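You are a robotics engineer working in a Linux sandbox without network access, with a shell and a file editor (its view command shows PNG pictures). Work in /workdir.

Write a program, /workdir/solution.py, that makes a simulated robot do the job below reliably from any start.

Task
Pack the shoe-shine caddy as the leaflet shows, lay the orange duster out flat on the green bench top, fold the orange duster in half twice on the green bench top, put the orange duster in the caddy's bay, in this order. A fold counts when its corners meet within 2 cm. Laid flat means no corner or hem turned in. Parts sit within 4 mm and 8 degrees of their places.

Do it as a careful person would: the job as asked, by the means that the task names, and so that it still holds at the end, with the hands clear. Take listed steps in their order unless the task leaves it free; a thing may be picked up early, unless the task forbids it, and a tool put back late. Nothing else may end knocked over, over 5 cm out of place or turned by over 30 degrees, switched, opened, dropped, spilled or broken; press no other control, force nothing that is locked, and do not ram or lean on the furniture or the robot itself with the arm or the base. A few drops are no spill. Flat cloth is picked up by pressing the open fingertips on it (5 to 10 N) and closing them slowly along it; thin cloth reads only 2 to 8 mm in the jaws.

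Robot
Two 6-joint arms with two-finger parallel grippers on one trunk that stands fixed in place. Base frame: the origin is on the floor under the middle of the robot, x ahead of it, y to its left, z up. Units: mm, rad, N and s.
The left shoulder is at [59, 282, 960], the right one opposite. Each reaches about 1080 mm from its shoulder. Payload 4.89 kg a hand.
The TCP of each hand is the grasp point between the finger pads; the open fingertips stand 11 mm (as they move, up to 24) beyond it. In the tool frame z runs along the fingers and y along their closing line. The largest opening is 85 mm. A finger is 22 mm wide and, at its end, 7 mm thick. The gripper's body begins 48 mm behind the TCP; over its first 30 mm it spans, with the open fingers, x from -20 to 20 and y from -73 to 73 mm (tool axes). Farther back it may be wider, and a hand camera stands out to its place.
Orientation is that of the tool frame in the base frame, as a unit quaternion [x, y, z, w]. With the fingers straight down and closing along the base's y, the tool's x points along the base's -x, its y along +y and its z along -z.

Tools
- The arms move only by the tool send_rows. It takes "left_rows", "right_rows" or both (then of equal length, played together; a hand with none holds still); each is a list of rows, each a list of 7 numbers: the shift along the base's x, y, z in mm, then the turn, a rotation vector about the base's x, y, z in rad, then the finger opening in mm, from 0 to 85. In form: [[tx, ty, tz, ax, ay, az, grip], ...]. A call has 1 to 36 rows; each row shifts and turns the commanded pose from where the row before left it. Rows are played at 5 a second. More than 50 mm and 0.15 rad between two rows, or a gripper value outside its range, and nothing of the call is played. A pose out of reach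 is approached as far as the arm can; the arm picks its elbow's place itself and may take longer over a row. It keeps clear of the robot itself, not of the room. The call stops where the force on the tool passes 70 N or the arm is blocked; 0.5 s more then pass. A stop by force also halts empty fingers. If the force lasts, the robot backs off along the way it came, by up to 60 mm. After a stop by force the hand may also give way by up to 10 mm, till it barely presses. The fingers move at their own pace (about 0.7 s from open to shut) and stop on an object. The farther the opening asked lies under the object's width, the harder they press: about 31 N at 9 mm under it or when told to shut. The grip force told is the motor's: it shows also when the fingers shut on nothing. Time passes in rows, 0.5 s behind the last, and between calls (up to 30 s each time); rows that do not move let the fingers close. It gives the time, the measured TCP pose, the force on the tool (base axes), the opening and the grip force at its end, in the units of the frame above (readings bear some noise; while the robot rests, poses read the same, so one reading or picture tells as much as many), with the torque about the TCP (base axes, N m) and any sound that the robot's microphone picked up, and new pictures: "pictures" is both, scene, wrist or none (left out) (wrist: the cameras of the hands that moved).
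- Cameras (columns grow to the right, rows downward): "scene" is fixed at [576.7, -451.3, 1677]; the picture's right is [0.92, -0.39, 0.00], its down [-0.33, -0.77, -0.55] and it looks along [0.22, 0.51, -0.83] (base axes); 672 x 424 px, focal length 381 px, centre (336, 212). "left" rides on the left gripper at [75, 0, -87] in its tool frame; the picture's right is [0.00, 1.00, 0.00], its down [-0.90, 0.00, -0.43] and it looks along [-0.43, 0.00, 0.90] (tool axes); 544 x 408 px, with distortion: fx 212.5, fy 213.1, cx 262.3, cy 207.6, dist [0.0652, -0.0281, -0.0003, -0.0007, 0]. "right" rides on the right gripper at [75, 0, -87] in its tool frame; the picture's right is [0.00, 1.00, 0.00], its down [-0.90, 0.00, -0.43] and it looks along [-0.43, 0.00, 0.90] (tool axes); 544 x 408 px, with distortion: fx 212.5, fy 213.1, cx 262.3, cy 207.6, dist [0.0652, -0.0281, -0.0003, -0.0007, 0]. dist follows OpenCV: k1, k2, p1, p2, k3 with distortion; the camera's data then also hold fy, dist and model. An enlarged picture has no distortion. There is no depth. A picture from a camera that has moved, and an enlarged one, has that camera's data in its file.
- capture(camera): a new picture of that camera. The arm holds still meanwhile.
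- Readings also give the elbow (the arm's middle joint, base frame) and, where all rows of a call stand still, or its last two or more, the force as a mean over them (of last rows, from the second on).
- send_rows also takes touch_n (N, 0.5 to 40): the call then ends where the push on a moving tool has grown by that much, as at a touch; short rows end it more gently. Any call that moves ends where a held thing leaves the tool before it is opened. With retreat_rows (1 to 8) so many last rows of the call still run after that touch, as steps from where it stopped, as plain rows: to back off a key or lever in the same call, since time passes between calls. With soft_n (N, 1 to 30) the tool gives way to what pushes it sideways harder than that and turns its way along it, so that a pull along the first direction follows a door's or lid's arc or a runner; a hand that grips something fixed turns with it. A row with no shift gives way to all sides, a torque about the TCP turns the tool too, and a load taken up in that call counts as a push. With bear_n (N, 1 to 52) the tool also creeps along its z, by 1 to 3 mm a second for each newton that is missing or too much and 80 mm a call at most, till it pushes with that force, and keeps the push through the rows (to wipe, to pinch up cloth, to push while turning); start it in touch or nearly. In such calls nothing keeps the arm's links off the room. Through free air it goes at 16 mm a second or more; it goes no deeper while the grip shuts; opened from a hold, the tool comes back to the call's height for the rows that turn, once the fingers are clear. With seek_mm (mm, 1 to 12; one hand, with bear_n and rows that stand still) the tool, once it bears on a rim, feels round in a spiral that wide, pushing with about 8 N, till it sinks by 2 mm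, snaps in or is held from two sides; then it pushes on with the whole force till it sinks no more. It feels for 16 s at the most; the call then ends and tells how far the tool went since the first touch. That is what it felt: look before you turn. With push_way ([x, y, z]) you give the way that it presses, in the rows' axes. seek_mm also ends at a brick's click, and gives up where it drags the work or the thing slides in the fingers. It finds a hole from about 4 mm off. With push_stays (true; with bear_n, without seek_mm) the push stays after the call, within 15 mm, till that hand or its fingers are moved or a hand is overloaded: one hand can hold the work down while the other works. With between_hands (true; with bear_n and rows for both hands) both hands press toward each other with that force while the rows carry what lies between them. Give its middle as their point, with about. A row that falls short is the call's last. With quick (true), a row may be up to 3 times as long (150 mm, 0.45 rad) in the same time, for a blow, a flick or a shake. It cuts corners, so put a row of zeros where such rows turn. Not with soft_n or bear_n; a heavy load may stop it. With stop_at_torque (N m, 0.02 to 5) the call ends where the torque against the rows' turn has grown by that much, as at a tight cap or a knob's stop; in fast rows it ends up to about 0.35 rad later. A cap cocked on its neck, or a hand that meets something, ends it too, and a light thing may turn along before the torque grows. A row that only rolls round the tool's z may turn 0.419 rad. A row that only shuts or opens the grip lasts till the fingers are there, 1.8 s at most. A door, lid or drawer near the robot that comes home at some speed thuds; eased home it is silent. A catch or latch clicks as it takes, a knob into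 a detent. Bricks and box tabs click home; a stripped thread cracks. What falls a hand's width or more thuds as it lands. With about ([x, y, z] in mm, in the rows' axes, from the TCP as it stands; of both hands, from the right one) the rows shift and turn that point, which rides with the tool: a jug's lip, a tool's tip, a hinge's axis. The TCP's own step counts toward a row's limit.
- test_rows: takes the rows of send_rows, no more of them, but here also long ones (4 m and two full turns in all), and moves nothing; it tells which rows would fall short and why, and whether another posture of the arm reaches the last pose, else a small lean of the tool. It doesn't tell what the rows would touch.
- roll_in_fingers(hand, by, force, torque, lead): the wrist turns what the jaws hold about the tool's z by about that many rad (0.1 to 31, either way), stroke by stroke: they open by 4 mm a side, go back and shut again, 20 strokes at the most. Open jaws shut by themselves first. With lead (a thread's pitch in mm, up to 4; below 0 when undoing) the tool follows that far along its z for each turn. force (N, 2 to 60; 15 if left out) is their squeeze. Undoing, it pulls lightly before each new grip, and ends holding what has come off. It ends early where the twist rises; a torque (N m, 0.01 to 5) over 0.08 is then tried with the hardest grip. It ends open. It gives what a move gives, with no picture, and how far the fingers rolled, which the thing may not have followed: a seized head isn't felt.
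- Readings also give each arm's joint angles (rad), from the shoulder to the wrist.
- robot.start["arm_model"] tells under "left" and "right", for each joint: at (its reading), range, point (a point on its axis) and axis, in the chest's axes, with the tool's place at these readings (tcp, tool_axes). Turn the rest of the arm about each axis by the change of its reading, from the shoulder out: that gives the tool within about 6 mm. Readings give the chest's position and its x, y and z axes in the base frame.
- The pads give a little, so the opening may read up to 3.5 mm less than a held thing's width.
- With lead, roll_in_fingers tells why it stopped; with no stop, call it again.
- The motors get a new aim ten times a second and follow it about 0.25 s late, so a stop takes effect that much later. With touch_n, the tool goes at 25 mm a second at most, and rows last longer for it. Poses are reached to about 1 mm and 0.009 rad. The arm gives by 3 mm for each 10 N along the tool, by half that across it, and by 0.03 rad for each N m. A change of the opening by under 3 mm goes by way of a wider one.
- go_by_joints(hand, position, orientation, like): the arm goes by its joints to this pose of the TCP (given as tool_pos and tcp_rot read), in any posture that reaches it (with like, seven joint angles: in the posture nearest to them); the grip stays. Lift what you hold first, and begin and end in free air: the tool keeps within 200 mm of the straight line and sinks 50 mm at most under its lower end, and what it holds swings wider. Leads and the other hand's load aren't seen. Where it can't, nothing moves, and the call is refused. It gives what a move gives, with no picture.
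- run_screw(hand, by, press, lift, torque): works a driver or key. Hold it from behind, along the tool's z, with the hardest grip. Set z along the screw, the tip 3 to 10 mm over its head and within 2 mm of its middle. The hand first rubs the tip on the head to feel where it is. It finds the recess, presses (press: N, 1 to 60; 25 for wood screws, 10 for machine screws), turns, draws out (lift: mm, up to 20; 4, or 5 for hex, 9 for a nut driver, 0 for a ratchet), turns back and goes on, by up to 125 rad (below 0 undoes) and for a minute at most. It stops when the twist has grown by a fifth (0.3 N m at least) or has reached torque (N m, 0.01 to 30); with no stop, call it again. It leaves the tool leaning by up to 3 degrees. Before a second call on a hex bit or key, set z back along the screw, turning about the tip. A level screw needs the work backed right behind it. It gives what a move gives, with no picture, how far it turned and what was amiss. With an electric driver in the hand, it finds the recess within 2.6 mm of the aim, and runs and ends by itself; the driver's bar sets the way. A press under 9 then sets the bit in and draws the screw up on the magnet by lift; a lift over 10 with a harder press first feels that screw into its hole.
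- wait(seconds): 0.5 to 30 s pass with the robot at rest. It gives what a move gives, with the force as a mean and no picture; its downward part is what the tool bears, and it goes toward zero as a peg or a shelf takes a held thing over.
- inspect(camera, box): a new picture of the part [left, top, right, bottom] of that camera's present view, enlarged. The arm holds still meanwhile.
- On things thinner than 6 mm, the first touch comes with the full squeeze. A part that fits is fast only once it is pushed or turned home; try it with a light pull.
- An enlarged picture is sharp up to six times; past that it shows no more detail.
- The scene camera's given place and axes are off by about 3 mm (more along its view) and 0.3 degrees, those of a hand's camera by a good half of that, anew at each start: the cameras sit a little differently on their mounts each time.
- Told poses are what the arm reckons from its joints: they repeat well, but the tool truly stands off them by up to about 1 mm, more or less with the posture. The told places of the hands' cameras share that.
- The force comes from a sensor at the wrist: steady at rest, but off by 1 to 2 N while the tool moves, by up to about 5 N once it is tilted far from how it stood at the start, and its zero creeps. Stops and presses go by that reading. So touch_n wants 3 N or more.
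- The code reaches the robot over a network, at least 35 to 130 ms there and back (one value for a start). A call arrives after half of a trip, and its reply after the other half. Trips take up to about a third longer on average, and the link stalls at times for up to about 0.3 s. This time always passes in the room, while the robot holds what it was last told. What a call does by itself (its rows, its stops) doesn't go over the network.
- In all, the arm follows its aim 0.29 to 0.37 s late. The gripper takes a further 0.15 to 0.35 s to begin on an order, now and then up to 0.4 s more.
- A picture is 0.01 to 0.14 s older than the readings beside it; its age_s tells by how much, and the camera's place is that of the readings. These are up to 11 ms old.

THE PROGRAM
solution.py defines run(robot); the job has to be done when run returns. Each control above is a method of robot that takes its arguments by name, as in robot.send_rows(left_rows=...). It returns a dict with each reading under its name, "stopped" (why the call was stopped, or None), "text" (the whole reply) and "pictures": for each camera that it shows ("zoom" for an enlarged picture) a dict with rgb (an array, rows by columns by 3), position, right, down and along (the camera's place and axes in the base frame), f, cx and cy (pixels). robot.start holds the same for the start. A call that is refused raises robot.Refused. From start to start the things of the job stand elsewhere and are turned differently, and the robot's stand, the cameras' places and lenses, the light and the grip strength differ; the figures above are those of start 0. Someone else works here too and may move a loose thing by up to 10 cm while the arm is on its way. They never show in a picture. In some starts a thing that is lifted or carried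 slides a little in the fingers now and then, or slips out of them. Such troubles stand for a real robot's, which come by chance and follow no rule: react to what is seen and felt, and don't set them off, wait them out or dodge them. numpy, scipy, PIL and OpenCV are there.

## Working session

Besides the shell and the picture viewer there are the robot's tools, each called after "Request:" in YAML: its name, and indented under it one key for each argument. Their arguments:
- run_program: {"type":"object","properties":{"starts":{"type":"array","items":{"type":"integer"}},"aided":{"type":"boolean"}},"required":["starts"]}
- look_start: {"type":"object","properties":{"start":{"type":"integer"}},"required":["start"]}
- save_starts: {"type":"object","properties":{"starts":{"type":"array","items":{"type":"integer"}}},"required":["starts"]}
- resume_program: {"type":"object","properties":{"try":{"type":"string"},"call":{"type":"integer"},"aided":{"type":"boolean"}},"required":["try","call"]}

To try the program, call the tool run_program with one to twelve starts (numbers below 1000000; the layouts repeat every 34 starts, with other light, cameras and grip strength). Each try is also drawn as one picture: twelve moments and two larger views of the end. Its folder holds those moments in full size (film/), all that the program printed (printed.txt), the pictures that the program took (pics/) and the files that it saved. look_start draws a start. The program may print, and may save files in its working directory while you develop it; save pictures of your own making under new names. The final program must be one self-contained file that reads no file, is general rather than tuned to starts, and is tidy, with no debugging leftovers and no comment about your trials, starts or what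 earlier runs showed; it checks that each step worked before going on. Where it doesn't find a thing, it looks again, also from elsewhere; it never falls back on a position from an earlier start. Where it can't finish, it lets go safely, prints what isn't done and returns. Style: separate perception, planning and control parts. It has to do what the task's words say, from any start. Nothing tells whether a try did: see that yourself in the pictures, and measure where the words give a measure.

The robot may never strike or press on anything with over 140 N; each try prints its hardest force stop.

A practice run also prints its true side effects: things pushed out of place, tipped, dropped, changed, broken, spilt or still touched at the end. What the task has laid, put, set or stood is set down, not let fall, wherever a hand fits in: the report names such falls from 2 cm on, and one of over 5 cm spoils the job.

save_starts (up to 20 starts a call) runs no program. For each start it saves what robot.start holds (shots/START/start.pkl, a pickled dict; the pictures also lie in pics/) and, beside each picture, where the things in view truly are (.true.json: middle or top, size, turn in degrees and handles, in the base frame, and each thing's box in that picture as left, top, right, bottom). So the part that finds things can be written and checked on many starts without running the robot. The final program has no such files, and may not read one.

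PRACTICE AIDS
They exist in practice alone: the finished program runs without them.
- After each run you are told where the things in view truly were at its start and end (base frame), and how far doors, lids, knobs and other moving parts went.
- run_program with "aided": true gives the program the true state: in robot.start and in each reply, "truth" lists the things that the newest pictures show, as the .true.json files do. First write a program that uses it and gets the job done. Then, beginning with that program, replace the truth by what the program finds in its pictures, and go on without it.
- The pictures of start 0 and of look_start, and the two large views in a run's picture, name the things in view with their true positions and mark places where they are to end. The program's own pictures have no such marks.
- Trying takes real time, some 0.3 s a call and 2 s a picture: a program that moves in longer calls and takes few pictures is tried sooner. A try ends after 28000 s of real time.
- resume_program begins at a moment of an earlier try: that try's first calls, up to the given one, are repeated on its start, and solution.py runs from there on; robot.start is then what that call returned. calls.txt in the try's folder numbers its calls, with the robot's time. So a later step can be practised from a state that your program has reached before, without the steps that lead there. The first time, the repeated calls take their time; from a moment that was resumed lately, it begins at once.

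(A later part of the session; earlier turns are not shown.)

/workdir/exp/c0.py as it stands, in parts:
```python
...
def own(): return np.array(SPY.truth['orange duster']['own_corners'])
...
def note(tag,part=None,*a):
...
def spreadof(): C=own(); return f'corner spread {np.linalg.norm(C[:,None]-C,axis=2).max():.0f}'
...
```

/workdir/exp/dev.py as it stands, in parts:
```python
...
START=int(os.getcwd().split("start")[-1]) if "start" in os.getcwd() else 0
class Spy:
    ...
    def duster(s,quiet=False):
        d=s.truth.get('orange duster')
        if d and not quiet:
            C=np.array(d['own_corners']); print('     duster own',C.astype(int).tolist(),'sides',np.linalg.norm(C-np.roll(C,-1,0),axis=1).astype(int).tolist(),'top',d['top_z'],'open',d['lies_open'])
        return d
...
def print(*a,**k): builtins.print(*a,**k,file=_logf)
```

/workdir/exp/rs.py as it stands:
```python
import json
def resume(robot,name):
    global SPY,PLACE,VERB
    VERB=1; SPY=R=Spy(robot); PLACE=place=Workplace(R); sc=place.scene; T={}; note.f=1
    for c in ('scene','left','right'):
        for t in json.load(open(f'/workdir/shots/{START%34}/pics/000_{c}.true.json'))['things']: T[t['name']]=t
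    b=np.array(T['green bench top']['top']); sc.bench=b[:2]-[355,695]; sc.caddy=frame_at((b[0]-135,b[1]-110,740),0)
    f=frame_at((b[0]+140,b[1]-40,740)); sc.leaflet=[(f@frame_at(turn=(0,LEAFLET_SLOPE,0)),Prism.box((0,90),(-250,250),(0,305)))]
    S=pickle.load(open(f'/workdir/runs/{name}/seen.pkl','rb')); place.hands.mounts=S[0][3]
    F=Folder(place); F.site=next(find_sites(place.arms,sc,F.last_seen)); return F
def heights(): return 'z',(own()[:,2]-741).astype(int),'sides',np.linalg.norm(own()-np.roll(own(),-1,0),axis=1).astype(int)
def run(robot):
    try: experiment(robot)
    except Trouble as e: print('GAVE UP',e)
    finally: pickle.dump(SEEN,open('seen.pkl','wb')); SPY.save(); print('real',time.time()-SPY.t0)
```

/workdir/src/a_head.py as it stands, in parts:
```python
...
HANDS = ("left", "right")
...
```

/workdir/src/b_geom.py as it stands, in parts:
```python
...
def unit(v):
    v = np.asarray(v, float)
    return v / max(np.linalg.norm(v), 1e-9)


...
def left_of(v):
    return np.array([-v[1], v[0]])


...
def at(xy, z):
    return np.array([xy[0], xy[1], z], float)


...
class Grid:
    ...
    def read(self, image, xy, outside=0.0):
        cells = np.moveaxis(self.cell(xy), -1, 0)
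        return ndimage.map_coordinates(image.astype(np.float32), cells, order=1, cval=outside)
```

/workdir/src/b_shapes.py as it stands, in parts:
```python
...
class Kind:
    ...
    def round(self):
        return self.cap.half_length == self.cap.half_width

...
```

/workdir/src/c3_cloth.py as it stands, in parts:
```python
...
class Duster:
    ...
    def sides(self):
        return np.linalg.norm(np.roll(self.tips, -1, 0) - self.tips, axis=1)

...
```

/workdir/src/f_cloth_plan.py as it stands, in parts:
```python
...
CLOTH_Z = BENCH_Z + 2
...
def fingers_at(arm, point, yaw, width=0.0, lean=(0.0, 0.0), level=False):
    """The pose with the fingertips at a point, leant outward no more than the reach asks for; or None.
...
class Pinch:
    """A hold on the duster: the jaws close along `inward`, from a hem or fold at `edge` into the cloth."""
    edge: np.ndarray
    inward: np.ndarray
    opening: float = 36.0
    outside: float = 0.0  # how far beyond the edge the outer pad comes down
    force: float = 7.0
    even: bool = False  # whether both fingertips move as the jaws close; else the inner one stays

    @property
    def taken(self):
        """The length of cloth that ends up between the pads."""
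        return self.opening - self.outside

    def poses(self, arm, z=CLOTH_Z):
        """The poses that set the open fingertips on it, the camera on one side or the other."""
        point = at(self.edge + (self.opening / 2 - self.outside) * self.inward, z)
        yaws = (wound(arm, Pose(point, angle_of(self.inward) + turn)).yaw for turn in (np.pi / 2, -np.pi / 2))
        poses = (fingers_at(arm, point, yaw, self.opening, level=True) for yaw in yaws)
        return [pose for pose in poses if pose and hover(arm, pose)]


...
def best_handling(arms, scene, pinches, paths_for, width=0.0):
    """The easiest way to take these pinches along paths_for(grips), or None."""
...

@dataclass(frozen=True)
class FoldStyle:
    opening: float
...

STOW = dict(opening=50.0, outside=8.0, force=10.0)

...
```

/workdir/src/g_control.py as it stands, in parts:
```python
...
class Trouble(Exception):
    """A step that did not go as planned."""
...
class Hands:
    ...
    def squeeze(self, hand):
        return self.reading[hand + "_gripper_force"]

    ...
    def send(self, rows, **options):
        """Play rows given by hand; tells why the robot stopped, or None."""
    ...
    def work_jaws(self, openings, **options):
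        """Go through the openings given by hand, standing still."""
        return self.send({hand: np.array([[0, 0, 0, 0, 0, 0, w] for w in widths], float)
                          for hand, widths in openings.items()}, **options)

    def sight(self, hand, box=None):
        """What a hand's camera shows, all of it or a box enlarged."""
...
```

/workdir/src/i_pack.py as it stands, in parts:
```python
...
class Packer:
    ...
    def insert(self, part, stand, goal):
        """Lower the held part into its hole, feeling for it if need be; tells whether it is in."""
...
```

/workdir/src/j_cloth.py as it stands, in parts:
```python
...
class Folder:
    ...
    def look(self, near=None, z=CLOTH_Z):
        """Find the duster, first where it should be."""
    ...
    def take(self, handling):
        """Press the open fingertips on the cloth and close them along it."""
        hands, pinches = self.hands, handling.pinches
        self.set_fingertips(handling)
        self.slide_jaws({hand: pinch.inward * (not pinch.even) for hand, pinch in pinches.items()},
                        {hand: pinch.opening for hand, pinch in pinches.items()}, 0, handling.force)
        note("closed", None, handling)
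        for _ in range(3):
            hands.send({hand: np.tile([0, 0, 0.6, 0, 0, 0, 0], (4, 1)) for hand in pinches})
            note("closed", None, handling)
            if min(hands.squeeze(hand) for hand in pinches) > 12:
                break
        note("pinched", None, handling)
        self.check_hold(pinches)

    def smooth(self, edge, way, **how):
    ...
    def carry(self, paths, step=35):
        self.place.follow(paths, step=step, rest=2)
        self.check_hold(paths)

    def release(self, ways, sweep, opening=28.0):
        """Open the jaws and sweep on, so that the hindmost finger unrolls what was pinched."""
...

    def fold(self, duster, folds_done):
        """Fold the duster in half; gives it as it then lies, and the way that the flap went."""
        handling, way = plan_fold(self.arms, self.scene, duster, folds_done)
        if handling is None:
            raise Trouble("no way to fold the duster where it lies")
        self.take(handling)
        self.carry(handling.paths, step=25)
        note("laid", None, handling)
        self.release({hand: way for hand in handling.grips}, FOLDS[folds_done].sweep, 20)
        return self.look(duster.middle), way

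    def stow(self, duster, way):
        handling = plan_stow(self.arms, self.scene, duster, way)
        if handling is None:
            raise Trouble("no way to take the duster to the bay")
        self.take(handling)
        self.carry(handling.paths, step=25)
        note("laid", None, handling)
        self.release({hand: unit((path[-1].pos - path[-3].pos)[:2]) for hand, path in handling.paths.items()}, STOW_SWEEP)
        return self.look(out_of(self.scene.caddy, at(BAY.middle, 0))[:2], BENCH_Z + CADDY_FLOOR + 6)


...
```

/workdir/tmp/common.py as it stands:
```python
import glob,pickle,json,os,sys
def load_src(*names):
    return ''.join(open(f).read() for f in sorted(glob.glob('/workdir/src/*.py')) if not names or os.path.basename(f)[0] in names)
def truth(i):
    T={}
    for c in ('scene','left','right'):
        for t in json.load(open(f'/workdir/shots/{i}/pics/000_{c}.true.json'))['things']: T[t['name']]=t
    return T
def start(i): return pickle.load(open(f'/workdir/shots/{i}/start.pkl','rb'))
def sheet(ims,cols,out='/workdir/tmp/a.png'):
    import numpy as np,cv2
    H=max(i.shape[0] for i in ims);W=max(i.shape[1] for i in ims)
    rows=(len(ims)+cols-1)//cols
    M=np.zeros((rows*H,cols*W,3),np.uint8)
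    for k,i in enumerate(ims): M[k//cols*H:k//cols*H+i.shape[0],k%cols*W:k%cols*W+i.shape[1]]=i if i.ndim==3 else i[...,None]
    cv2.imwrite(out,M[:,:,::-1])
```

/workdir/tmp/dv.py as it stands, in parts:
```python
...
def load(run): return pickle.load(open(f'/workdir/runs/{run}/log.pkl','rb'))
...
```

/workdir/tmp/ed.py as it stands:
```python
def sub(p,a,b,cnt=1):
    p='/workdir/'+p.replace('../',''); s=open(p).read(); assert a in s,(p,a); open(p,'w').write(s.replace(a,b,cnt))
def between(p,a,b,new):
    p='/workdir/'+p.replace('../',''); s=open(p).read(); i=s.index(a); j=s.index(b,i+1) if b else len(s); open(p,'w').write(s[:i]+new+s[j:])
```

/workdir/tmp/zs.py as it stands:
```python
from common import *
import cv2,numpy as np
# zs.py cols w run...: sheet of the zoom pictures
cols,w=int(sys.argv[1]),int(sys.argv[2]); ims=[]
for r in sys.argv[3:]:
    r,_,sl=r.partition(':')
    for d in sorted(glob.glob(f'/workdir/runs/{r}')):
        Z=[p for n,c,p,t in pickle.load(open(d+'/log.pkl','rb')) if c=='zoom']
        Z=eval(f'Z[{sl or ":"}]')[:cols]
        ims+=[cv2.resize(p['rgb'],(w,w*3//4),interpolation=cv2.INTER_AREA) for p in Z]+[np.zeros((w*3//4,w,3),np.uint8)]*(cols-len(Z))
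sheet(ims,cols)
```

View /workdir/tmp/a.png

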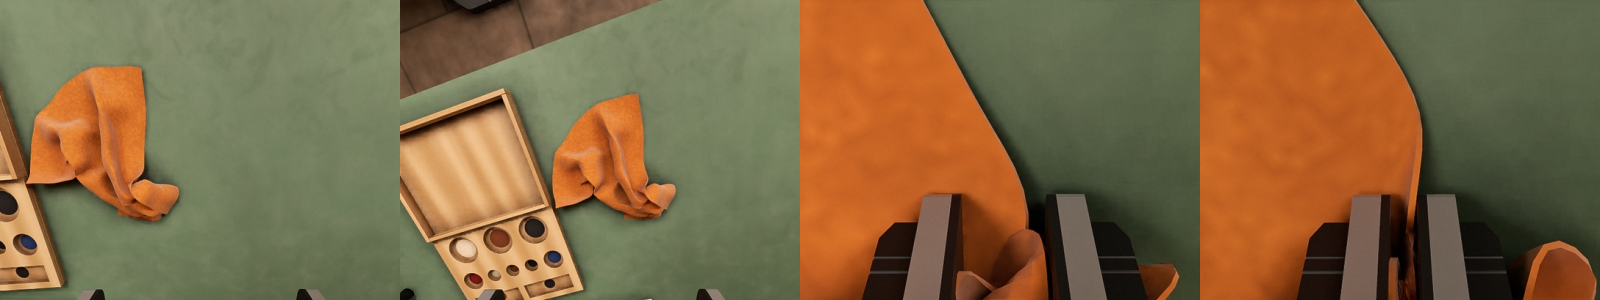

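Request:
resume_program:
  try: "026_start2"
  call: 95
  aided: true

```text
start 2: the program ran to its end; ended at 310 s after 45 calls; force stops 0; side effects: none; picture: runs/028_start2/film.png
truly, at the start (base frame, mm): black wax tin middle [794.0, -361.0, 753.0], turned -137.0 degrees; brown wax tin middle [656.0, -253.0, 753.0], turned -10.0 degrees; cream wax tin middle [1048.0, -280.0, 753.0], turned -107.0 degrees; black dauber middle [892.0, -260.0, 768.0], turned 122.0 degrees; brown dauber middle [695.0, -320.0, 768.0], turned 143.0 degrees; cream dauber middle [676.0, -435.0, 768.0], turned 160.0 degrees; blue cream pot middle [750.0, -489.0, 763.0], turned -116.0 degrees; red cream pot middle [625.0, -330.0, 763.0], turned 87.0 degrees; black buffing brush middle [774.0, -265.0, 758.0], turned 3.0 degrees; brown buffing brush middle [920.0, -412.0, 758.0], turned 37.0 degrees; orange duster middle [789.0, 240.0, 755.0], its own corners [[868.0, 308.0, 745.0], [863.0, 229.0, 741.0], [800.0, 120.0, 774.0], [672.0, 299.0, 745.0]], 37% lying open; green bench top top [930.0, 100.0, 740.0], turned -90.0 degrees; caddy's bay top [702.0, -10.0, 752.0], turned -90.0 degrees; shoe-shine caddy middle [795.0, -10.0, 758.0], turned -90.0 degrees
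truly, at the end (base frame, mm): black wax tin middle [794.0, -361.0, 753.0], turned -137.0 degrees; brown wax tin middle [656.0, -253.0, 753.0], turned -10.0 degrees; cream wax tin middle [1048.0, -280.0, 753.0], turned -107.0 degrees; black dauber middle [892.0, -260.0, 768.0], turned 122.0 degrees; brown dauber middle [695.0, -320.0, 768.0], turned 143.0 degrees; cream dauber middle [676.0, -435.0, 768.0], turned 160.0 degrees; blue cream pot middle [750.0, -489.0, 763.0], turned -116.0 degrees; red cream pot middle [625.0, -330.0, 763.0], turned 87.0 degrees; black buffing brush middle [774.0, -265.0, 758.0], turned 3.0 degrees; brown buffing brush middle [920.0, -412.0, 758.0], turned 37.0 degrees; orange duster middle [817.0, 347.0, 743.0], its own corners [[933.0, 440.0, 750.0], [811.0, 202.0, 747.0], [808.0, 195.0, 741.0], [930.0, 433.0, 749.0]], 51% lying open; green bench top top [930.0, 100.0, 740.0], turned -90.0 degrees; caddy's bay top [702.0, -10.0, 752.0], turned -90.0 degrees
```

```bash
cd /workdir; cat tmp/hi.py; python3 - <<'E'
import pickle
H=pickle.load(open('runs/027_start2/hist.pkl','rb'))
for n,name,k,r in H[32:44]:
    print(n,name,{a:(b if not a.endswith('rows') else [x[2::4] for x in b]) for a,b in k.items()},r.get('clock'),r.get('left_gripper_width'),r.get('left_gripper_force'))
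print(H[36][3]['text'][:1500])
E
```

```text
import pickle,sys,numpy as np
H=pickle.load(open(f'/workdir/runs/{sys.argv[1]}/hist.pkl','rb')); t0=0
for n,name,k,r in H:
    if int(sys.argv[2])<=n<=int(sys.argv[3]) and 'clock' in r:
        rows={h:k[h+'_rows'] for h in('left','right') if h+'_rows' in k}; o={a:b for a,b in k.items() if 'rows' not in a and a!='push_way'}
        print(n,f"{r['clock']-t0:.1f}s",len(next(iter(rows.values()))) if rows else name,o or '',*[f"|{h[0]} z{r[h+'_tool_pos'][2]:.1f} F{[round(f) for f in r[h+'_force']]} w{r[h+'_gripper_width']}>{rows[h][-1][6]:.0f} g{r[h+'_gripper_force']:.0f}" for h in rows],(r['stopped'] or '')[8:60])
    t0=r.get('clock',t0)
33 send_rows {'left_rows': [[-40.6375, 50.0]]} 89.1 50.4 0.0
34 send_rows {'left_rows': [[-7.0458, 50.0], [-7.0458, 50.0], [-7.0458, 50.0]], 'touch_n': 10} 90.7 50.4 0.1
35 send_rows {'left_rows': [[0.0, 50.0], [0.0, 50.0], [0.0, 50.0], [0.0, 50.0]], 'bear_n': 9, 'push_way': [0, 0, -1]} 92.2 51.6 1.6
36 send_rows {'left_rows': [[0.0, 50.0], [0.0, 50.0], [0.0, 50.0], [0.0, 50.0]], 'bear_n': 9, 'push_way': [0, 0, -1]} 93.8 51.6 1.6
37 send_rows {'left_rows': [[1.2937, 41.0], [0.9438, 32.0], [0.4893, 23.0], [0.1607, 14.0]], 'bear_n': 9, 'push_way': [0, 0, -1]} 96.1 12.8 1.4
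38 inspect {'camera': 'left', 'box': [202, 165, 322, 255]} None None None
39 send_rows {'left_rows': [[0.0, 0.0]]} 102.0 3.2 2.3
40 inspect {'camera': 'left', 'box': [202, 165, 322, 255]} None None None
41 wait {'seconds': 3} 105.6 3.2 2.6
42 send_rows {'left_rows': [[0.0, 6.7], [0.0, 0.0]]} 116.8 0.0 7.6
43 send_rows {'left_rows': [[8, 0], [8, 0], [8, 0]]} 118.1 0.0 7.2
44 inspect {'camera': 'left', 'box': [202, 165, 322, 255]} None None None
clock: 96.1
left_tool_pos: [691.4, 176.5, 765.6]
left_tcp_rot: [0.246, 0.969, 0.002, 0.005]
left_force: [1.4, 0.4, 8.4]
left_ft_torque: [0.17, -0.16, 0.0]
left_gripper_width: 12.8
left_gripper_force: 1.4
left_joint angles: [0.169, 0.719, 0.0, 1.623, 2.353, 1.574, -0.328]
left_elbow: [334.9, 366.0, 1280.1]
right_tool_pos: [458.9, -380.6, 1079.5]
right_tcp_rot: [-0.002, 1.0, 0.002, 0.0]
right_force: [-0.5, -0.1, -0.1]
right_ft_torque: [0.0, -0.06, 0.02]
right_gripper_width: 85.2
right_gripper_force: 0.0
right_joint angles: [-0.244, -0.265, 0.0, 1.96, 1.695, 1.567, -0.248]
right_elbow: [-46.1, -386.0, 1370.2]
left joints allow a turn about the tool's z of: [2.618, -3.316]
chest position: [-0.1, -0.0, 960.0]
chest axes: [[1.0, 0.0, 0.0001], [0.0, 1.0, 0.0], [-0.0001, 0.0, 1.0]]
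```

```bash
cd /workdir; cat runs/028_start2/dev.txt; python3 tmp/zs.py 9 210 '028_start2:1:10'; python3 - <<'E'
import cv2
im=cv2.imread('/workdir/tmp/a.png'); print(im.shape)
E
python3 - <<'E'
import sys; sys.path.insert(0,'/workdir/tmp')
from common import *
import cv2,numpy as np
Z=[p for n,c,p,t in pickle.load(open('/workdir/runs/028_start2/log.pkl','rb')) if c=='zoom']
sheet([cv2.resize(p['rgb'],(400,300),interpolation=cv2.INTER_AREA) for p in Z[1:10]],3)
E
```

```text
[2 232] seen share 0.53/0.53 top 757 [278 130 278 140 304 314]   -:0.8 0:0.7 -:0.5 2:0.4
-- -80 0 50 9
set w51.2 g2 F7 z739.0 t240.2
14 w14.4 g2 F8 z742.3 t242.9
0 w7.2 g5 F9 z742.3 t248.8
waited w7.2 g5 F9 z742.3 t252.5
again w3.6 g5 F0 z743.4 t259.7
lift w3.2 g6 F-0 z760.5 t261.0
-- 0 -50 60 16
set w62.4 g4 F13 z736.5 t274.0
14 w15.6 g4 F17 z742.7 t277.4
0 w13.6 g20 F17 z742.7 t279.8
lift w13.2 g20 F-0 z757.2 t281.2
-- 80 50 50 9
set w50.8 g1 F8 z738.8 t294.6
14 w14.4 g2 F10 z742.4 t297.4
0 w2.4 g20 F9 z742.3 t300.0
lift w2.4 g20 F0 z762.1 t301.6
[45 310] seen share 0.52/0.51 top 755 [262 129 276 136 303 297]   -:0.9 2:0.6 0:0.6 -:0.5
real 134.1374945640564
(157, 1890, 3)
```

View /workdir/tmp/a.png

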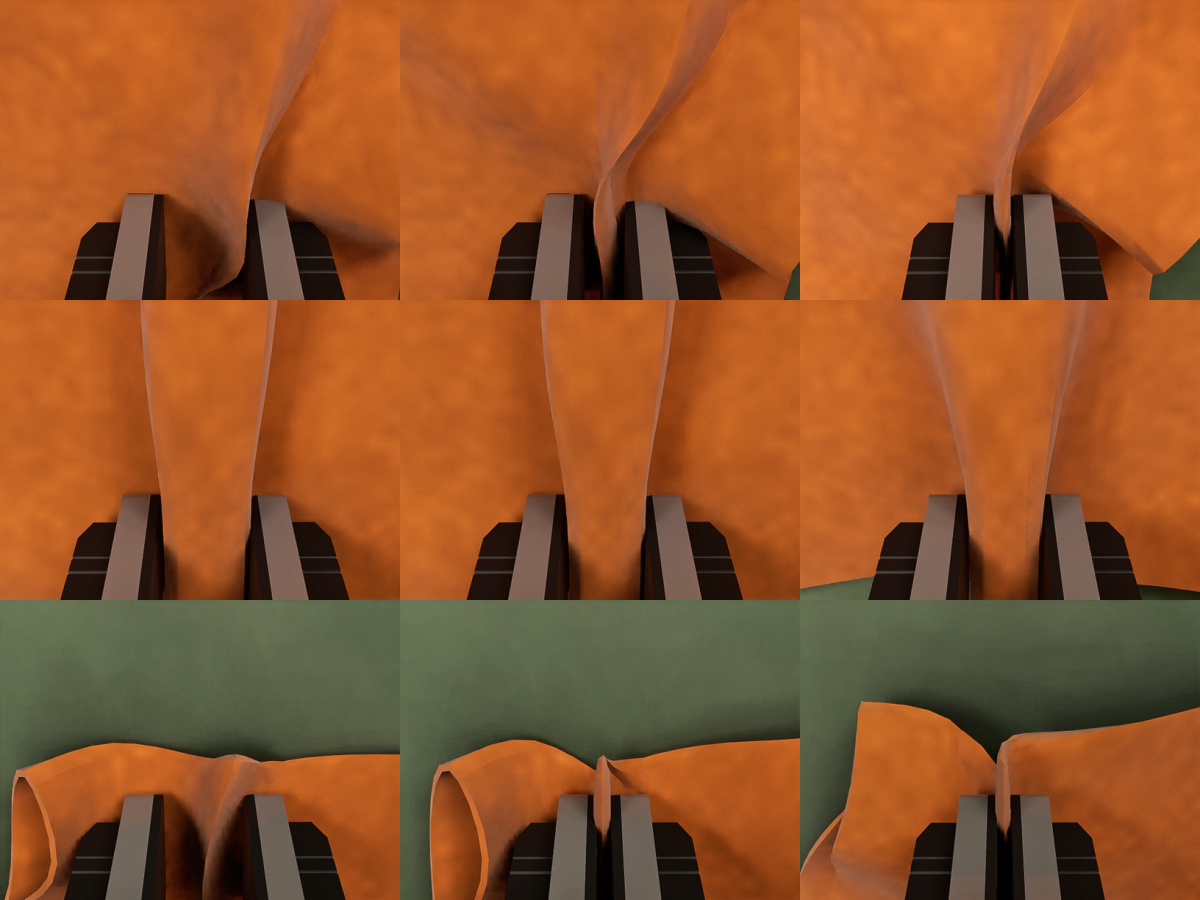

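```bash
cd /workdir; cat exp/f1.py; cat runs/020_*/dev.txt | head -40; cat runs/025_*/dev.txt | head -40; cat tmp/top.py
```

```text
def note(*a): pass
RUN=int(os.getcwd().split('/')[-1][:3])
np.set_printoptions(precision=1,suppress=True,linewidth=200)
def TP(H,h,p,yaw,lean=(0,0),w=0):
    """pose by fingertip point; extra lean as needed"""
    a=H.arms[h]; out=unit((np.array(p)-a.base)[:2]); way=heading(yaw)*np.sign(heading(yaw)@out)
    for t in np.arange(0,1.2,0.04):
        q=Pose(np.zeros(3),yaw,np.array(lean,float)+t*way); q=q.moved(np.array(p)+11*np.sin(t)*UP-fingertip(w)*q.rot[:,2])
        if a.reaches(q): return q
    print('UNREACHABLE',h,p); return q
def view(H,c,tag,z=1040):
    if H.pose('right').pos[1]>-100: H.move({'right':[P(520,-200,1000,0.8)]})
    H.move({'left':[reach(H,'left',P(c[0]+10,c[1],z))]},opening={'left':85},rest=1); v=H.sight('left',[100,0,425,243]); d=H.robot.duster(1)
    C=np.array(d['own_corners']); x0,by=bench(H.robot); g=Grid([x0,by+14],[x0+480,by+520],1.0); im=v.sample(v.rgb,g.points(742))
    m=(orangeness(im)>0.03)&(im[...,2]<0.6*im[...,0]); m=ndimage.binary_opening(ndimage.binary_fill_holes(m)); o=trace_outline(m,g)
    r=cv2.minAreaRect(o.astype(np.float32)); print(tag,f'[{H.robot.n}]',C.astype(int).tolist(),'top',d['top_z'],'open',d['lies_open'],'rect',np.round(r[1]),{k:v for k,v in d.items() if k not in('name','centre','own_corners','top_z','lies_open','box','size','yaw','tilt')} if tag=='x' else '')
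    B=cv2.boxPoints(r); ctr=B.mean(0)
    pick=lambda sx,sy: max(B,key=lambda b:(b-ctr)@[sx,sy]).astype(float)
    return dict(nr=pick(-1,-1),nl=pick(-1,1),fr=pick(1,-1),fl=pick(1,1)),C
def pinch2(H,pts,ways,yaws,w=36,force=7,n=3,keep=True,tilt=0):
    """pts: TCP xy at open; ways: inward"""
    G={h:TP(H,h,at(pts[h],756),yaws[h],lean=tilt*ways[h],w=w) for h in pts}
    H.move({h:[g.at_height(880),g] for h,g in G.items()},opening={h:w for h in pts},rest=1)
    for h in pts: touch(H,h,775)
    ws=np.linspace(w,8,n+1)
    H.send({h:np.array([[0,0,0,0,0,0,w]]+[[*(ways[h]*(ws[i]-ws[i+1])/2*keep),0,0,0,0,ws[i+1]] for i in range(n)]) for h in pts},bear_n=force,push_way=[0,0,-1])
    H.work_jaws({h:[0,0] for h in pts}); print('   pinched',[(H.width(h),H.squeeze(h),H.pose(h).pos) for h in pts])
def fold(H,A,B,yaws,inset,w=36,across=18,short=5,high=0.8,pitch=0,low=10,sweep=45,ow=25,keep=True,tilt=0,force=7):
    """A[h] -> B[h] points on the hems; inset[h]: sideways offset"""
    ways={h:unit(B[h]-A[h]) for h in A}
    pinch2(H,{h:A[h]+inset[h]+across*ways[h] for h in A},ways,yaws,w,keep=keep,tilt=tilt,force=force)
    paths={}
    for h in A:
        L=np.linalg.norm(B[h]-A[h]); s0=across+w/2; r=L/2-s0; o=A[h]+inset[h]
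        paths[h]=[TP(H,h,at(o+ways[h]*(L/2-r*np.cos(t)-short*t/np.pi),742+(low-2)*t/np.pi+high*r*np.sin(t)),yaws[h],lean=-pitch*t/np.pi*ways[h]) for t in np.linspace(0,np.pi,9)[1:]]
    H.move(paths,step=30,rest=1); print('   laid',[(H.width(h),H.force(h)) for h in A])
    H.work_jaws({h:[ow]*2 for h in A})
    H.move({h:[H.pose(h).moved(at(sweep*ways[h],0)),H.pose(h).moved(at((sweep+10)*ways[h],60))] for h in A},step=15)
V=[dict(),dict(sweep=0,ow=40),dict(pitch=0.5,low=14)][RUN%3]
V2=[dict(),dict(across=14,w=44,tilt=0.06),dict(across=20,w=50,force=10)][RUN%3]
def run(robot):
    R=Spy(robot); H=Hands(R); print(V,V2)
    try:
        k,C=view(H,[640,290],'x'); e=unit(k['nl']-k['nr'])
        fold(H,{'right':k['nr'],'left':k['nl']},{'right':k['fr'],'left':k['fl']},{'right':np.pi/2,'left':-np.pi/2},{'right':13*e,'left':-13*e},**V)
        k,C=view(H,(k['fl']+k['fr'])/2-[70,0],'fold1'); print('   gaps',np.linalg.norm(C[[0,1]]-C[[3,2]],axis=1))
        fold(H,{'left':(k['nl']+k['fl'])/2},{'left':(k['nr']+k['fr'])/2},{'left':0.0},{'left':np.zeros(2)},**{**V,'low':14,**V2})
        k,C=view(H,(k['nr']+k['fr'])/2+[0,70],'fold2'); print('   gaps',np.linalg.norm(C[:,None]-C,axis=2).max(1))
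    finally: R.save()
{'pitch': 0.5, 'low': 14} {'across': 20, 'w': 50, 'force': 10}
x [3] [[763, 442, 743], [773, 169, 745], [506, 151, 743], [496, 421, 741]] top 752.0 open 0.98 rect [274. 275.] {'corners': [[496.0, 421.0, 741.0], [506.0, 151.0, 743.0], [773.0, 169.0, 745.0], [763.0, 442.0, 743.0]]}
   pinched [(2.3, 33.9, array([535.3, 167.9, 766.4])), (2.3, 28.0, array([522.3, 414.5, 766.2]))]
   laid [(2.3, array([0.7, 0. , 1. ])), (2.3, array([-0.8, -4.3, -0.2]))]
      call 11 send_rows right hand out of reach, approached as far as the arm can: row 1 (row 1: joint 3 at its end (1 is at the shoulder); short by 6.0 mm and 0.0 rad)
fold1 [14] [[793, 440, 741], [773, 166, 742], [780, 166, 761], [794, 430, 762]] top 762.0 open 0.5 rect [288. 139.] 
   gaps [23.3 20.2]
   pinched [(6.0, 29.0, array([734.1, 407.5, 765.8]))]
   laid [(5.3, array([-1.8,  1.7, -2.6]))]
fold2 [23] [[770, 125, 750], [770, 122, 741], [784, 120, 742], [777, 119, 747]] top 773.0 open 0.27 rect [144. 142.] 
   gaps [16.9 14.2 16.9  9.7]
[2 183] seen share 1.02/0.99 top 769 [275 272 270 266 379 386] flat  0:0.9 2:0.8 1:0.7 3:0.3
z [ 0 28  0  2] sides [266 264 275 268]
[10 199] seen share 1.04/1.0 top 765 [273 279 277 271 391 386] flat  2:1.0 1:0.7 0:0.6 3:0.6
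z [ 0 24  0  2] sides [273 269 275 272]
[16 216] closed w5.2 g4 F9 w3.6 g7 F8
[17 218] closed w2.3 g34 F3 w2.9 g5 F3
[18 220] closed w2.3 g34 F0 w2.9 g4 F0
[19 221] closed w2.3 g34 F-0 w2.9 g5 F0
[19 221] pinched l:3 r:2 w2.3 g34 lean0.0 w2.9 g5 lean0.0
[20 226] laid l w2.3 F[ 0.7 -0.4  0.2] r w2.9 F[0.1 0.7 2.5]
[25 238] seen share 0.47/0.46 top 759 [283 120 274 118 303 303]   -:0.5 0:0.4 -:0.3 1:0.3 2:0.1
FOLD1 along -45 side 1 up 7 | along 41 side 2 up 4
[39 267] seen share 0.54/0.53 top 760 [282 138 279 137 311 313]   3:0.8 2:0.7 -:0.6 -:0.3
IRONED along 10 side -2 up 19 | along 17 side -3 up 7
[47 286] seen share 0.54/0.53 top 759 [278 138 283 138 311 314]   2:0.8 3:0.8 -:0.5 -:0.3
IRONED along 12 side -1 up 18 | along 18 side -3 up 7
[52 295] closed w3.2 g13 F11
[53 297] closed w3.2 g13 F4
[53 297] pinched l:- w3.2 g13 lean0.0
[54 301] laid l w3.2 F[1.4 0.8 2.7]
[58 307] seen share 0.27/0.27 top 780 [136 135 139 132 193 191]   -:0.6 -:0.5 -:0.4 2:0.4
FOLD2 corner spread 67
[66 321] seen share 0.27/0.27 top 776 [134 138 136 133 194 189]   -:0.7 -:0.5 2:0.4 3:0.4 -:0.4
IRONED corner spread 58 [[836. 426. 741.]
 [806. 404. 767.]
 [849. 427. 745.]
 [855. 420. 741.]]
real 176.79728770256042
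from common import *
exec(load_src('a','b'))
# top.py cols w run:slice ... rectified top views of the duster (x up, y left), true corners marked
cols,w=int(sys.argv[1]),int(sys.argv[2]); ims=[]
for r in sys.argv[3:]:
    r,_,sl=r.partition(':'); d=f'/workdir/runs/{r}'
    L={n:p for n,c,p,t in pickle.load(open(d+'/log.pkl','rb')) if c=='zoom'}
    S=eval(f"pickle.load(open(d+'/seen.pkl','rb'))[{sl or ':'}]")
    for n,o,t,m in S:
        v=View(L[n]); c=(o.min(0)+o.max(0))/2; g=Grid(c-210,c+210,420/w); im=v.sample(v.rgb,g.points(742)[:w,:w])[::-1,::-1].copy()
        for i,k in enumerate(t['own_corners']):
            y,x=w-1-g.cell(k[:2]); cv2.circle(im,(int(x),int(y)),2,(0,0,255),-1); cv2.putText(im,f'{i}:{k[2]-741:.0f}',(int(x)-8,int(y)-5),0,.35,(255,255,255))
        cv2.putText(im,f"{r[9:]}/{n} {t['lies_open']}",(2,12),0,.45,(255,255,0)); ims.append(im)
sheet(ims,cols)
```

```bash
cd /workdir/tmp; python3 - <<'E'
from ed import *
between('src/f_cloth_plan.py','@dataclass(frozen=True)\nclass FoldStyle','STOW = dict(','''def easiest(handlings):
    return min(filter(None, handlings), key=lambda handling: handling.cost, default=None)


def plan_first_fold(arms, scene, duster):
    """Both hands lift the duster by its middle line till the halves hang, and draw it out doubled."""
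    stations = ((0, 50, 0), (-40, 110, 0), (-100, 145, 0), (-45, 105, 0.2), (20, 48, 0.4), (68, 12, 0.6))

    def handling(line, ends):
        way = left_of(line)
        pinches = {hand: Pinch(spot, way, 38.0, 19.0, even=True) for hand, spot in ends.items()}
        return best_handling(arms, scene, pinches, lambda grips: {
            hand: [fingers_at(arms[hand], at(ends[hand] + ahead * way, CLOTH_Z + height), grip.yaw, lean=-pitch * way)
                   for ahead, height, pitch in stations] for hand, grip in grips.items()})

    middles = duster.side_middles
    lines = ((a, b, unit(b - a)) for a, b in zip(middles, np.roll(middles, 2, 0)))
    return easiest(handling(line, dict(zip(hands, (a + 30 * line, b - 30 * line))))
                   for a, b, line in lines for hands in (HANDS, HANDS[::-1]))


TURN = dict(opening=50.0, outside=5.0, force=10.0, pitch=0.5, low=14.0, short=5.0, high=0.8, sweep=45.0, shift=0.0)


def plan_second_fold(arms, scene, duster, spine):
    """One hand takes both layers at a short end and turns it over like a page."""
    def handling(hand, start, end):
        way, half = unit(end - start), np.linalg.norm(end - start) / 2
        start = start + TURN["shift"] * spine
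        pinch = Pinch(start, way, TURN["opening"], TURN["outside"], TURN["force"])
        radius = half - pinch.taken
        stations = [(half - radius * np.cos(np.pi * share) - TURN["short"] * share,
                     (TURN["low"] - 2) * share + TURN["high"] * radius * np.sin(np.pi * share), TURN["pitch"] * share)
                    for share in np.linspace(0, 1, 9)[1:]]
        return best_handling(arms, scene, {hand: pinch}, lambda grips: {
            hand: [fingers_at(arms[hand], at(start + ahead * way, CLOTH_Z + height), grips[hand].yaw, lean=-pitch * way)
                   for ahead, height, pitch in stations]})

    ends = duster.side_middles[duster.sides[1] < duster.sides[0]::2]
    return easiest(handling(hand, *pair) for hand in HANDS for pair in (ends, ends[::-1]))


''')
sub('src/f_cloth_plan.py',"duster.side_middles[duster.sides[1] < duster.sides[0]::2]","duster.side_middles[int(duster.sides[1] < duster.sides[0])::2]")
sub('src/c3_cloth.py','''    @property
    def diagonals(self):''','''    @property
    def side_middles(self):
        return (np.roll(self.tips, -1, 0) + self.tips) / 2

    @property
    def diagonals(self):''')
between('src/j_cloth.py','    def fold(self, duster, folds_done):','    def stow(self','''    def fold(self, duster, handling, sweep):
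        """Fold the duster in half; gives it as it then lies, and the way that it was drawn."""
        if handling is None:
            raise Trouble("no way to fold the duster where it lies")
        way = next(iter(handling.pinches.values())).inward
        self.take(handling)
        self.carry(handling.paths, step=25)
        note("laid", None, handling)
        self.release({hand: way for hand in handling.grips}, sweep, 22)
        return self.look(duster.middle), way

''')
sub('src/j_cloth.py','''                        {hand: pinch.opening for hand, pinch in pinches.items()}, 0, handling.force)
        note("closed", None, handling)
''','''                        {hand: pinch.opening for hand, pinch in pinches.items()}, 9, handling.force)
        hands.work_jaws({hand: [0] for hand in pinches})
        note("closed", None, handling)
''')
sub('src/j_cloth.py','''            hands.send({hand: np.tile([0, 0, 0.6, 0, 0, 0, 0], (4, 1)) for hand in pinches})
            note("closed", None, handling)
            if min(hands.squeeze(hand) for hand in pinches) > 12:
                break
''','''            if min(hands.squeeze(hand) for hand in pinches) > 12:
                break
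            hands.send({hand: np.tile([0, 0, 0.4, 0, 0, 0, 0], (4, 1)) for hand in pinches})
            note("closed", None, handling)
''')
E
cd /workdir; cat >> exp/rs.py <<'E'
def pop():
    L=open('/workdir/tmp/queue.txt').read().split('\n'); open('/workdir/tmp/queue.txt','w').write('\n'.join(L[1:])); print('VARIANT',L[0]); return eval(L[0])
def pic(H,h,box=(162,125,362,275)): H.sight(h,box)
def packet(way,spine):
    C=own(); P=(C-C[C[:,2].argmin()])[np.argsort(C[:,2])]; return spreadof(),np.c_[P[:,:2]@way,P[:,:2]@spine,P[:,2]][1:].round().astype(int).tolist()
E
cat > exp/x1.py <<'E'
def experiment(robot):
    F=resume(robot,f'024_start{START}'); H=F.hands; TURN.update(pop()); spine=unit(np.array([-.88,.48]))
    take=F.take; carry=F.carry
    F.take=lambda hd:(take(hd),[pic(H,h) for h in hd.pinches])
    F.carry=lambda p,**k:(carry(p,**k),[pic(H,h) for h in p])
    d=F.look(F.site.middle)
    d,way=F.fold(d,plan_second_fold(F.arms,F.scene,d,spine),TURN['sweep']); print('FOLD2',*packet(way,spine),way)
E
cat > tmp/queue.txt <<'E'
dict()
dict(opening=40,outside=10,force=6,pitch=.8,low=16,sweep=30)
dict(opening=34,outside=12,force=5,pitch=.8,low=16,sweep=20)
E
./mk.sh exp/c0.py exp/rs.py exp/x1.py
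```

```text
built
```

Request:
resume_program:
  try: "026_start2"
  call: 95
  aided: true

```text
start 2: the program ran to its end; ended at 257 s after 15 calls; force stops 0; side effects: none; picture: runs/029_start2/film.png
truly, at the start (base frame, mm): black wax tin middle [794.0, -361.0, 753.0], turned -137.0 degrees; brown wax tin middle [656.0, -253.0, 753.0], turned -10.0 degrees; cream wax tin middle [1048.0, -280.0, 753.0], turned -107.0 degrees; black dauber middle [892.0, -260.0, 768.0], turned 122.0 degrees; brown dauber middle [695.0, -320.0, 768.0], turned 143.0 degrees; cream dauber middle [676.0, -435.0, 768.0], turned 160.0 degrees; blue cream pot middle [750.0, -489.0, 763.0], turned -116.0 degrees; red cream pot middle [625.0, -330.0, 763.0], turned 87.0 degrees; black buffing brush middle [774.0, -265.0, 758.0], turned 3.0 degrees; brown buffing brush middle [920.0, -412.0, 758.0], turned 37.0 degrees; orange duster middle [789.0, 240.0, 755.0], its own corners [[868.0, 308.0, 745.0], [863.0, 229.0, 741.0], [800.0, 120.0, 774.0], [672.0, 299.0, 745.0]], 37% lying open; green bench top top [930.0, 100.0, 740.0], turned -90.0 degrees; caddy's bay top [702.0, -10.0, 752.0], turned -90.0 degrees; shoe-shine caddy middle [795.0, -10.0, 758.0], turned -90.0 degrees
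truly, at the end (base frame, mm): black wax tin middle [794.0, -361.0, 753.0], turned -137.0 degrees; brown wax tin middle [656.0, -253.0, 753.0], turned -10.0 degrees; cream wax tin middle [1048.0, -280.0, 753.0], turned -107.0 degrees; black dauber middle [892.0, -260.0, 768.0], turned 122.0 degrees; brown dauber middle [695.0, -320.0, 768.0], turned 143.0 degrees; cream dauber middle [676.0, -435.0, 768.0], turned 160.0 degrees; blue cream pot middle [750.0, -489.0, 763.0], turned -116.0 degrees; red cream pot middle [625.0, -330.0, 763.0], turned 87.0 degrees; black buffing brush middle [774.0, -265.0, 758.0], turned 3.0 degrees; brown buffing brush middle [920.0, -412.0, 758.0], turned 37.0 degrees; orange duster middle [881.0, 447.0, 744.0], its own corners [[972.0, 477.0, 742.0], [962.0, 478.0, 747.0], [958.0, 473.0, 759.0], [965.0, 471.0, 741.0]], 28% lying open; green bench top top [930.0, 100.0, 740.0], turned -90.0 degrees; caddy's bay top [702.0, -10.0, 752.0], turned -90.0 degrees
```

Request:
resume_program:
  try: "026_start2"
  call: 95
  aided: true

```text
start 2: the program ran to its end; ended at 255 s after 15 calls; force stops 0; side effects: none; picture: runs/030_start2/film.png
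truly, at the start (base frame, mm): black wax tin middle [794.0, -361.0, 753.0], turned -137.0 degrees; brown wax tin middle [656.0, -253.0, 753.0], turned -10.0 degrees; cream wax tin middle [1048.0, -280.0, 753.0], turned -107.0 degrees; black dauber middle [892.0, -260.0, 768.0], turned 122.0 degrees; brown dauber middle [695.0, -320.0, 768.0], turned 143.0 degrees; cream dauber middle [676.0, -435.0, 768.0], turned 160.0 degrees; blue cream pot middle [750.0, -489.0, 763.0], turned -116.0 degrees; red cream pot middle [625.0, -330.0, 763.0], turned 87.0 degrees; black buffing brush middle [774.0, -265.0, 758.0], turned 3.0 degrees; brown buffing brush middle [920.0, -412.0, 758.0], turned 37.0 degrees; orange duster middle [789.0, 240.0, 755.0], its own corners [[868.0, 308.0, 745.0], [863.0, 229.0, 741.0], [800.0, 120.0, 774.0], [672.0, 299.0, 745.0]], 37% lying open; green bench top top [930.0, 100.0, 740.0], turned -90.0 degrees; caddy's bay top [702.0, -10.0, 752.0], turned -90.0 degrees; shoe-shine caddy middle [795.0, -10.0, 758.0], turned -90.0 degrees
truly, at the end (base frame, mm): black wax tin middle [794.0, -361.0, 753.0], turned -137.0 degrees; brown wax tin middle [656.0, -253.0, 753.0], turned -10.0 degrees; cream wax tin middle [1048.0, -280.0, 753.0], turned -107.0 degrees; black dauber middle [892.0, -260.0, 768.0], turned 122.0 degrees; brown dauber middle [695.0, -320.0, 768.0], turned 143.0 degrees; cream dauber middle [676.0, -435.0, 768.0], turned 160.0 degrees; blue cream pot middle [750.0, -489.0, 763.0], turned -116.0 degrees; red cream pot middle [625.0, -330.0, 763.0], turned 87.0 degrees; black buffing brush middle [774.0, -265.0, 758.0], turned 3.0 degrees; brown buffing brush middle [920.0, -412.0, 758.0], turned 37.0 degrees; orange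 duster middle [790.0, 277.0, 748.0], its own corners [[762.0, 169.0, 741.0], [807.0, 185.0, 743.0], [799.0, 178.0, 741.0], [883.0, 298.0, 741.0]], 33% lying open; green bench top top [930.0, 100.0, 740.0], turned -90.0 degrees; caddy's bay top [702.0, -10.0, 752.0], turned -90.0 degrees
```

Request:
resume_program:
  try: "026_start2"
  call: 95
  aided: true

```text
start 2: the program ran to its end; ended at 255 s after 15 calls; force stops 0; side effects: none; picture: runs/031_start2/film.png
truly, at the start (base frame, mm): black wax tin middle [794.0, -361.0, 753.0], turned -137.0 degrees; brown wax tin middle [656.0, -253.0, 753.0], turned -10.0 degrees; cream wax tin middle [1048.0, -280.0, 753.0], turned -107.0 degrees; black dauber middle [892.0, -260.0, 768.0], turned 122.0 degrees; brown dauber middle [695.0, -320.0, 768.0], turned 143.0 degrees; cream dauber middle [676.0, -435.0, 768.0], turned 160.0 degrees; blue cream pot middle [750.0, -489.0, 763.0], turned -116.0 degrees; red cream pot middle [625.0, -330.0, 763.0], turned 87.0 degrees; black buffing brush middle [774.0, -265.0, 758.0], turned 3.0 degrees; brown buffing brush middle [920.0, -412.0, 758.0], turned 37.0 degrees; orange duster middle [789.0, 240.0, 755.0], its own corners [[868.0, 308.0, 745.0], [863.0, 229.0, 741.0], [800.0, 120.0, 774.0], [672.0, 299.0, 745.0]], 37% lying open; green bench top top [930.0, 100.0, 740.0], turned -90.0 degrees; caddy's bay top [702.0, -10.0, 752.0], turned -90.0 degrees; shoe-shine caddy middle [795.0, -10.0, 758.0], turned -90.0 degrees
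truly, at the end (base frame, mm): black wax tin middle [794.0, -361.0, 753.0], turned -137.0 degrees; brown wax tin middle [656.0, -253.0, 753.0], turned -10.0 degrees; cream wax tin middle [1048.0, -280.0, 753.0], turned -107.0 degrees; black dauber middle [892.0, -260.0, 768.0], turned 122.0 degrees; brown dauber middle [695.0, -320.0, 768.0], turned 143.0 degrees; cream dauber middle [676.0, -435.0, 768.0], turned 160.0 degrees; blue cream pot middle [750.0, -489.0, 763.0], turned -116.0 degrees; red cream pot middle [625.0, -330.0, 763.0], turned 87.0 degrees; black buffing brush middle [774.0, -265.0, 758.0], turned 3.0 degrees; brown buffing brush middle [920.0, -412.0, 758.0], turned 37.0 degrees; orange duster middle [793.0, 284.0, 748.0], its own corners [[771.0, 178.0, 749.0], [810.0, 189.0, 747.0], [804.0, 182.0, 741.0], [893.0, 320.0, 741.0]], 33% lying open; green bench top top [930.0, 100.0, 740.0], turned -90.0 degrees; caddy's bay top [702.0, -10.0, 752.0], turned -90.0 degrees
```

```bash
cd /workdir; cat runs/0{29,30,31}_start2/dev.txt; python3 tmp/zs.py 3 400 '029_start2:1:' '030_start2:1:' '031_start2:1:'
```

```text
VARIANT dict()
[2 232] seen share 0.53/0.53 top 757 [278 124 283 140 307 313]   0:0.8 -:0.8 -:0.5 2:0.3
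[8 244] closed w8.0 g16 F13
[8 244] pinched l:- w8.0 g16 lean0.0
[11 248] laid l w5.6 F[ 0.4 -0.4  1.6]
[15 257] seen share 0.28/0.28 top 763 [138 134 141 138 195 196]   0:0.9 -:0.8 -:0.7 -:0.3
FOLD2 corner spread 22 [[9, -3, 1], [5, 6, 6], [-2, 7, 18]] [0.5 0.9]
real 43.27321815490723
VARIANT dict(opening=40,outside=10,force=6,pitch=.8,low=16,sweep=30)
[2 232] seen share 0.53/0.53 top 757 [279 130 278 139 304 313]   0:0.8 -:0.6 -:0.6 2:0.3
[8 243] closed w2.8 g14 F8
[8 243] pinched l:- w2.8 g14 lean0.0
[11 248] laid l w2.4 F[-0.3  0.6 -0.1]
[15 255] seen share 0.34/0.33 top 779 [137 102 223 148 190 238]   -:0.8 -:0.3 -:0.3 0:0.1 3:0.1
FOLD2 corner spread 177 [[-25, -28, 0], [-171, -44, 0], [-35, -32, 2]] [-0.5 -0.9]
real 40.11091446876526
VARIANT dict(opening=34,outside=12,force=5,pitch=.8,low=16,sweep=20)
[2 232] seen share 0.53/0.53 top 757 [278 124 283 140 307 313]   0:0.8 -:0.8 -:0.5 2:0.3
[8 243] closed w13.2 g20 F6
[8 243] pinched l:- w13.2 g20 lean0.0
[11 247] laid l w2.0 F[-0.3  0.4  0. ]
[15 255] seen share 0.34/0.33 top 779 [140 106 219 146 192 238]   -:0.6 -:0.4 -:0.3 3:0.2 0:0.1
FOLD2 corner spread 187 [[0, 0, 0], [-9, -2, 6], [19, 27, 8]] [-0.5 -0.9]
real 31.703423738479614
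```

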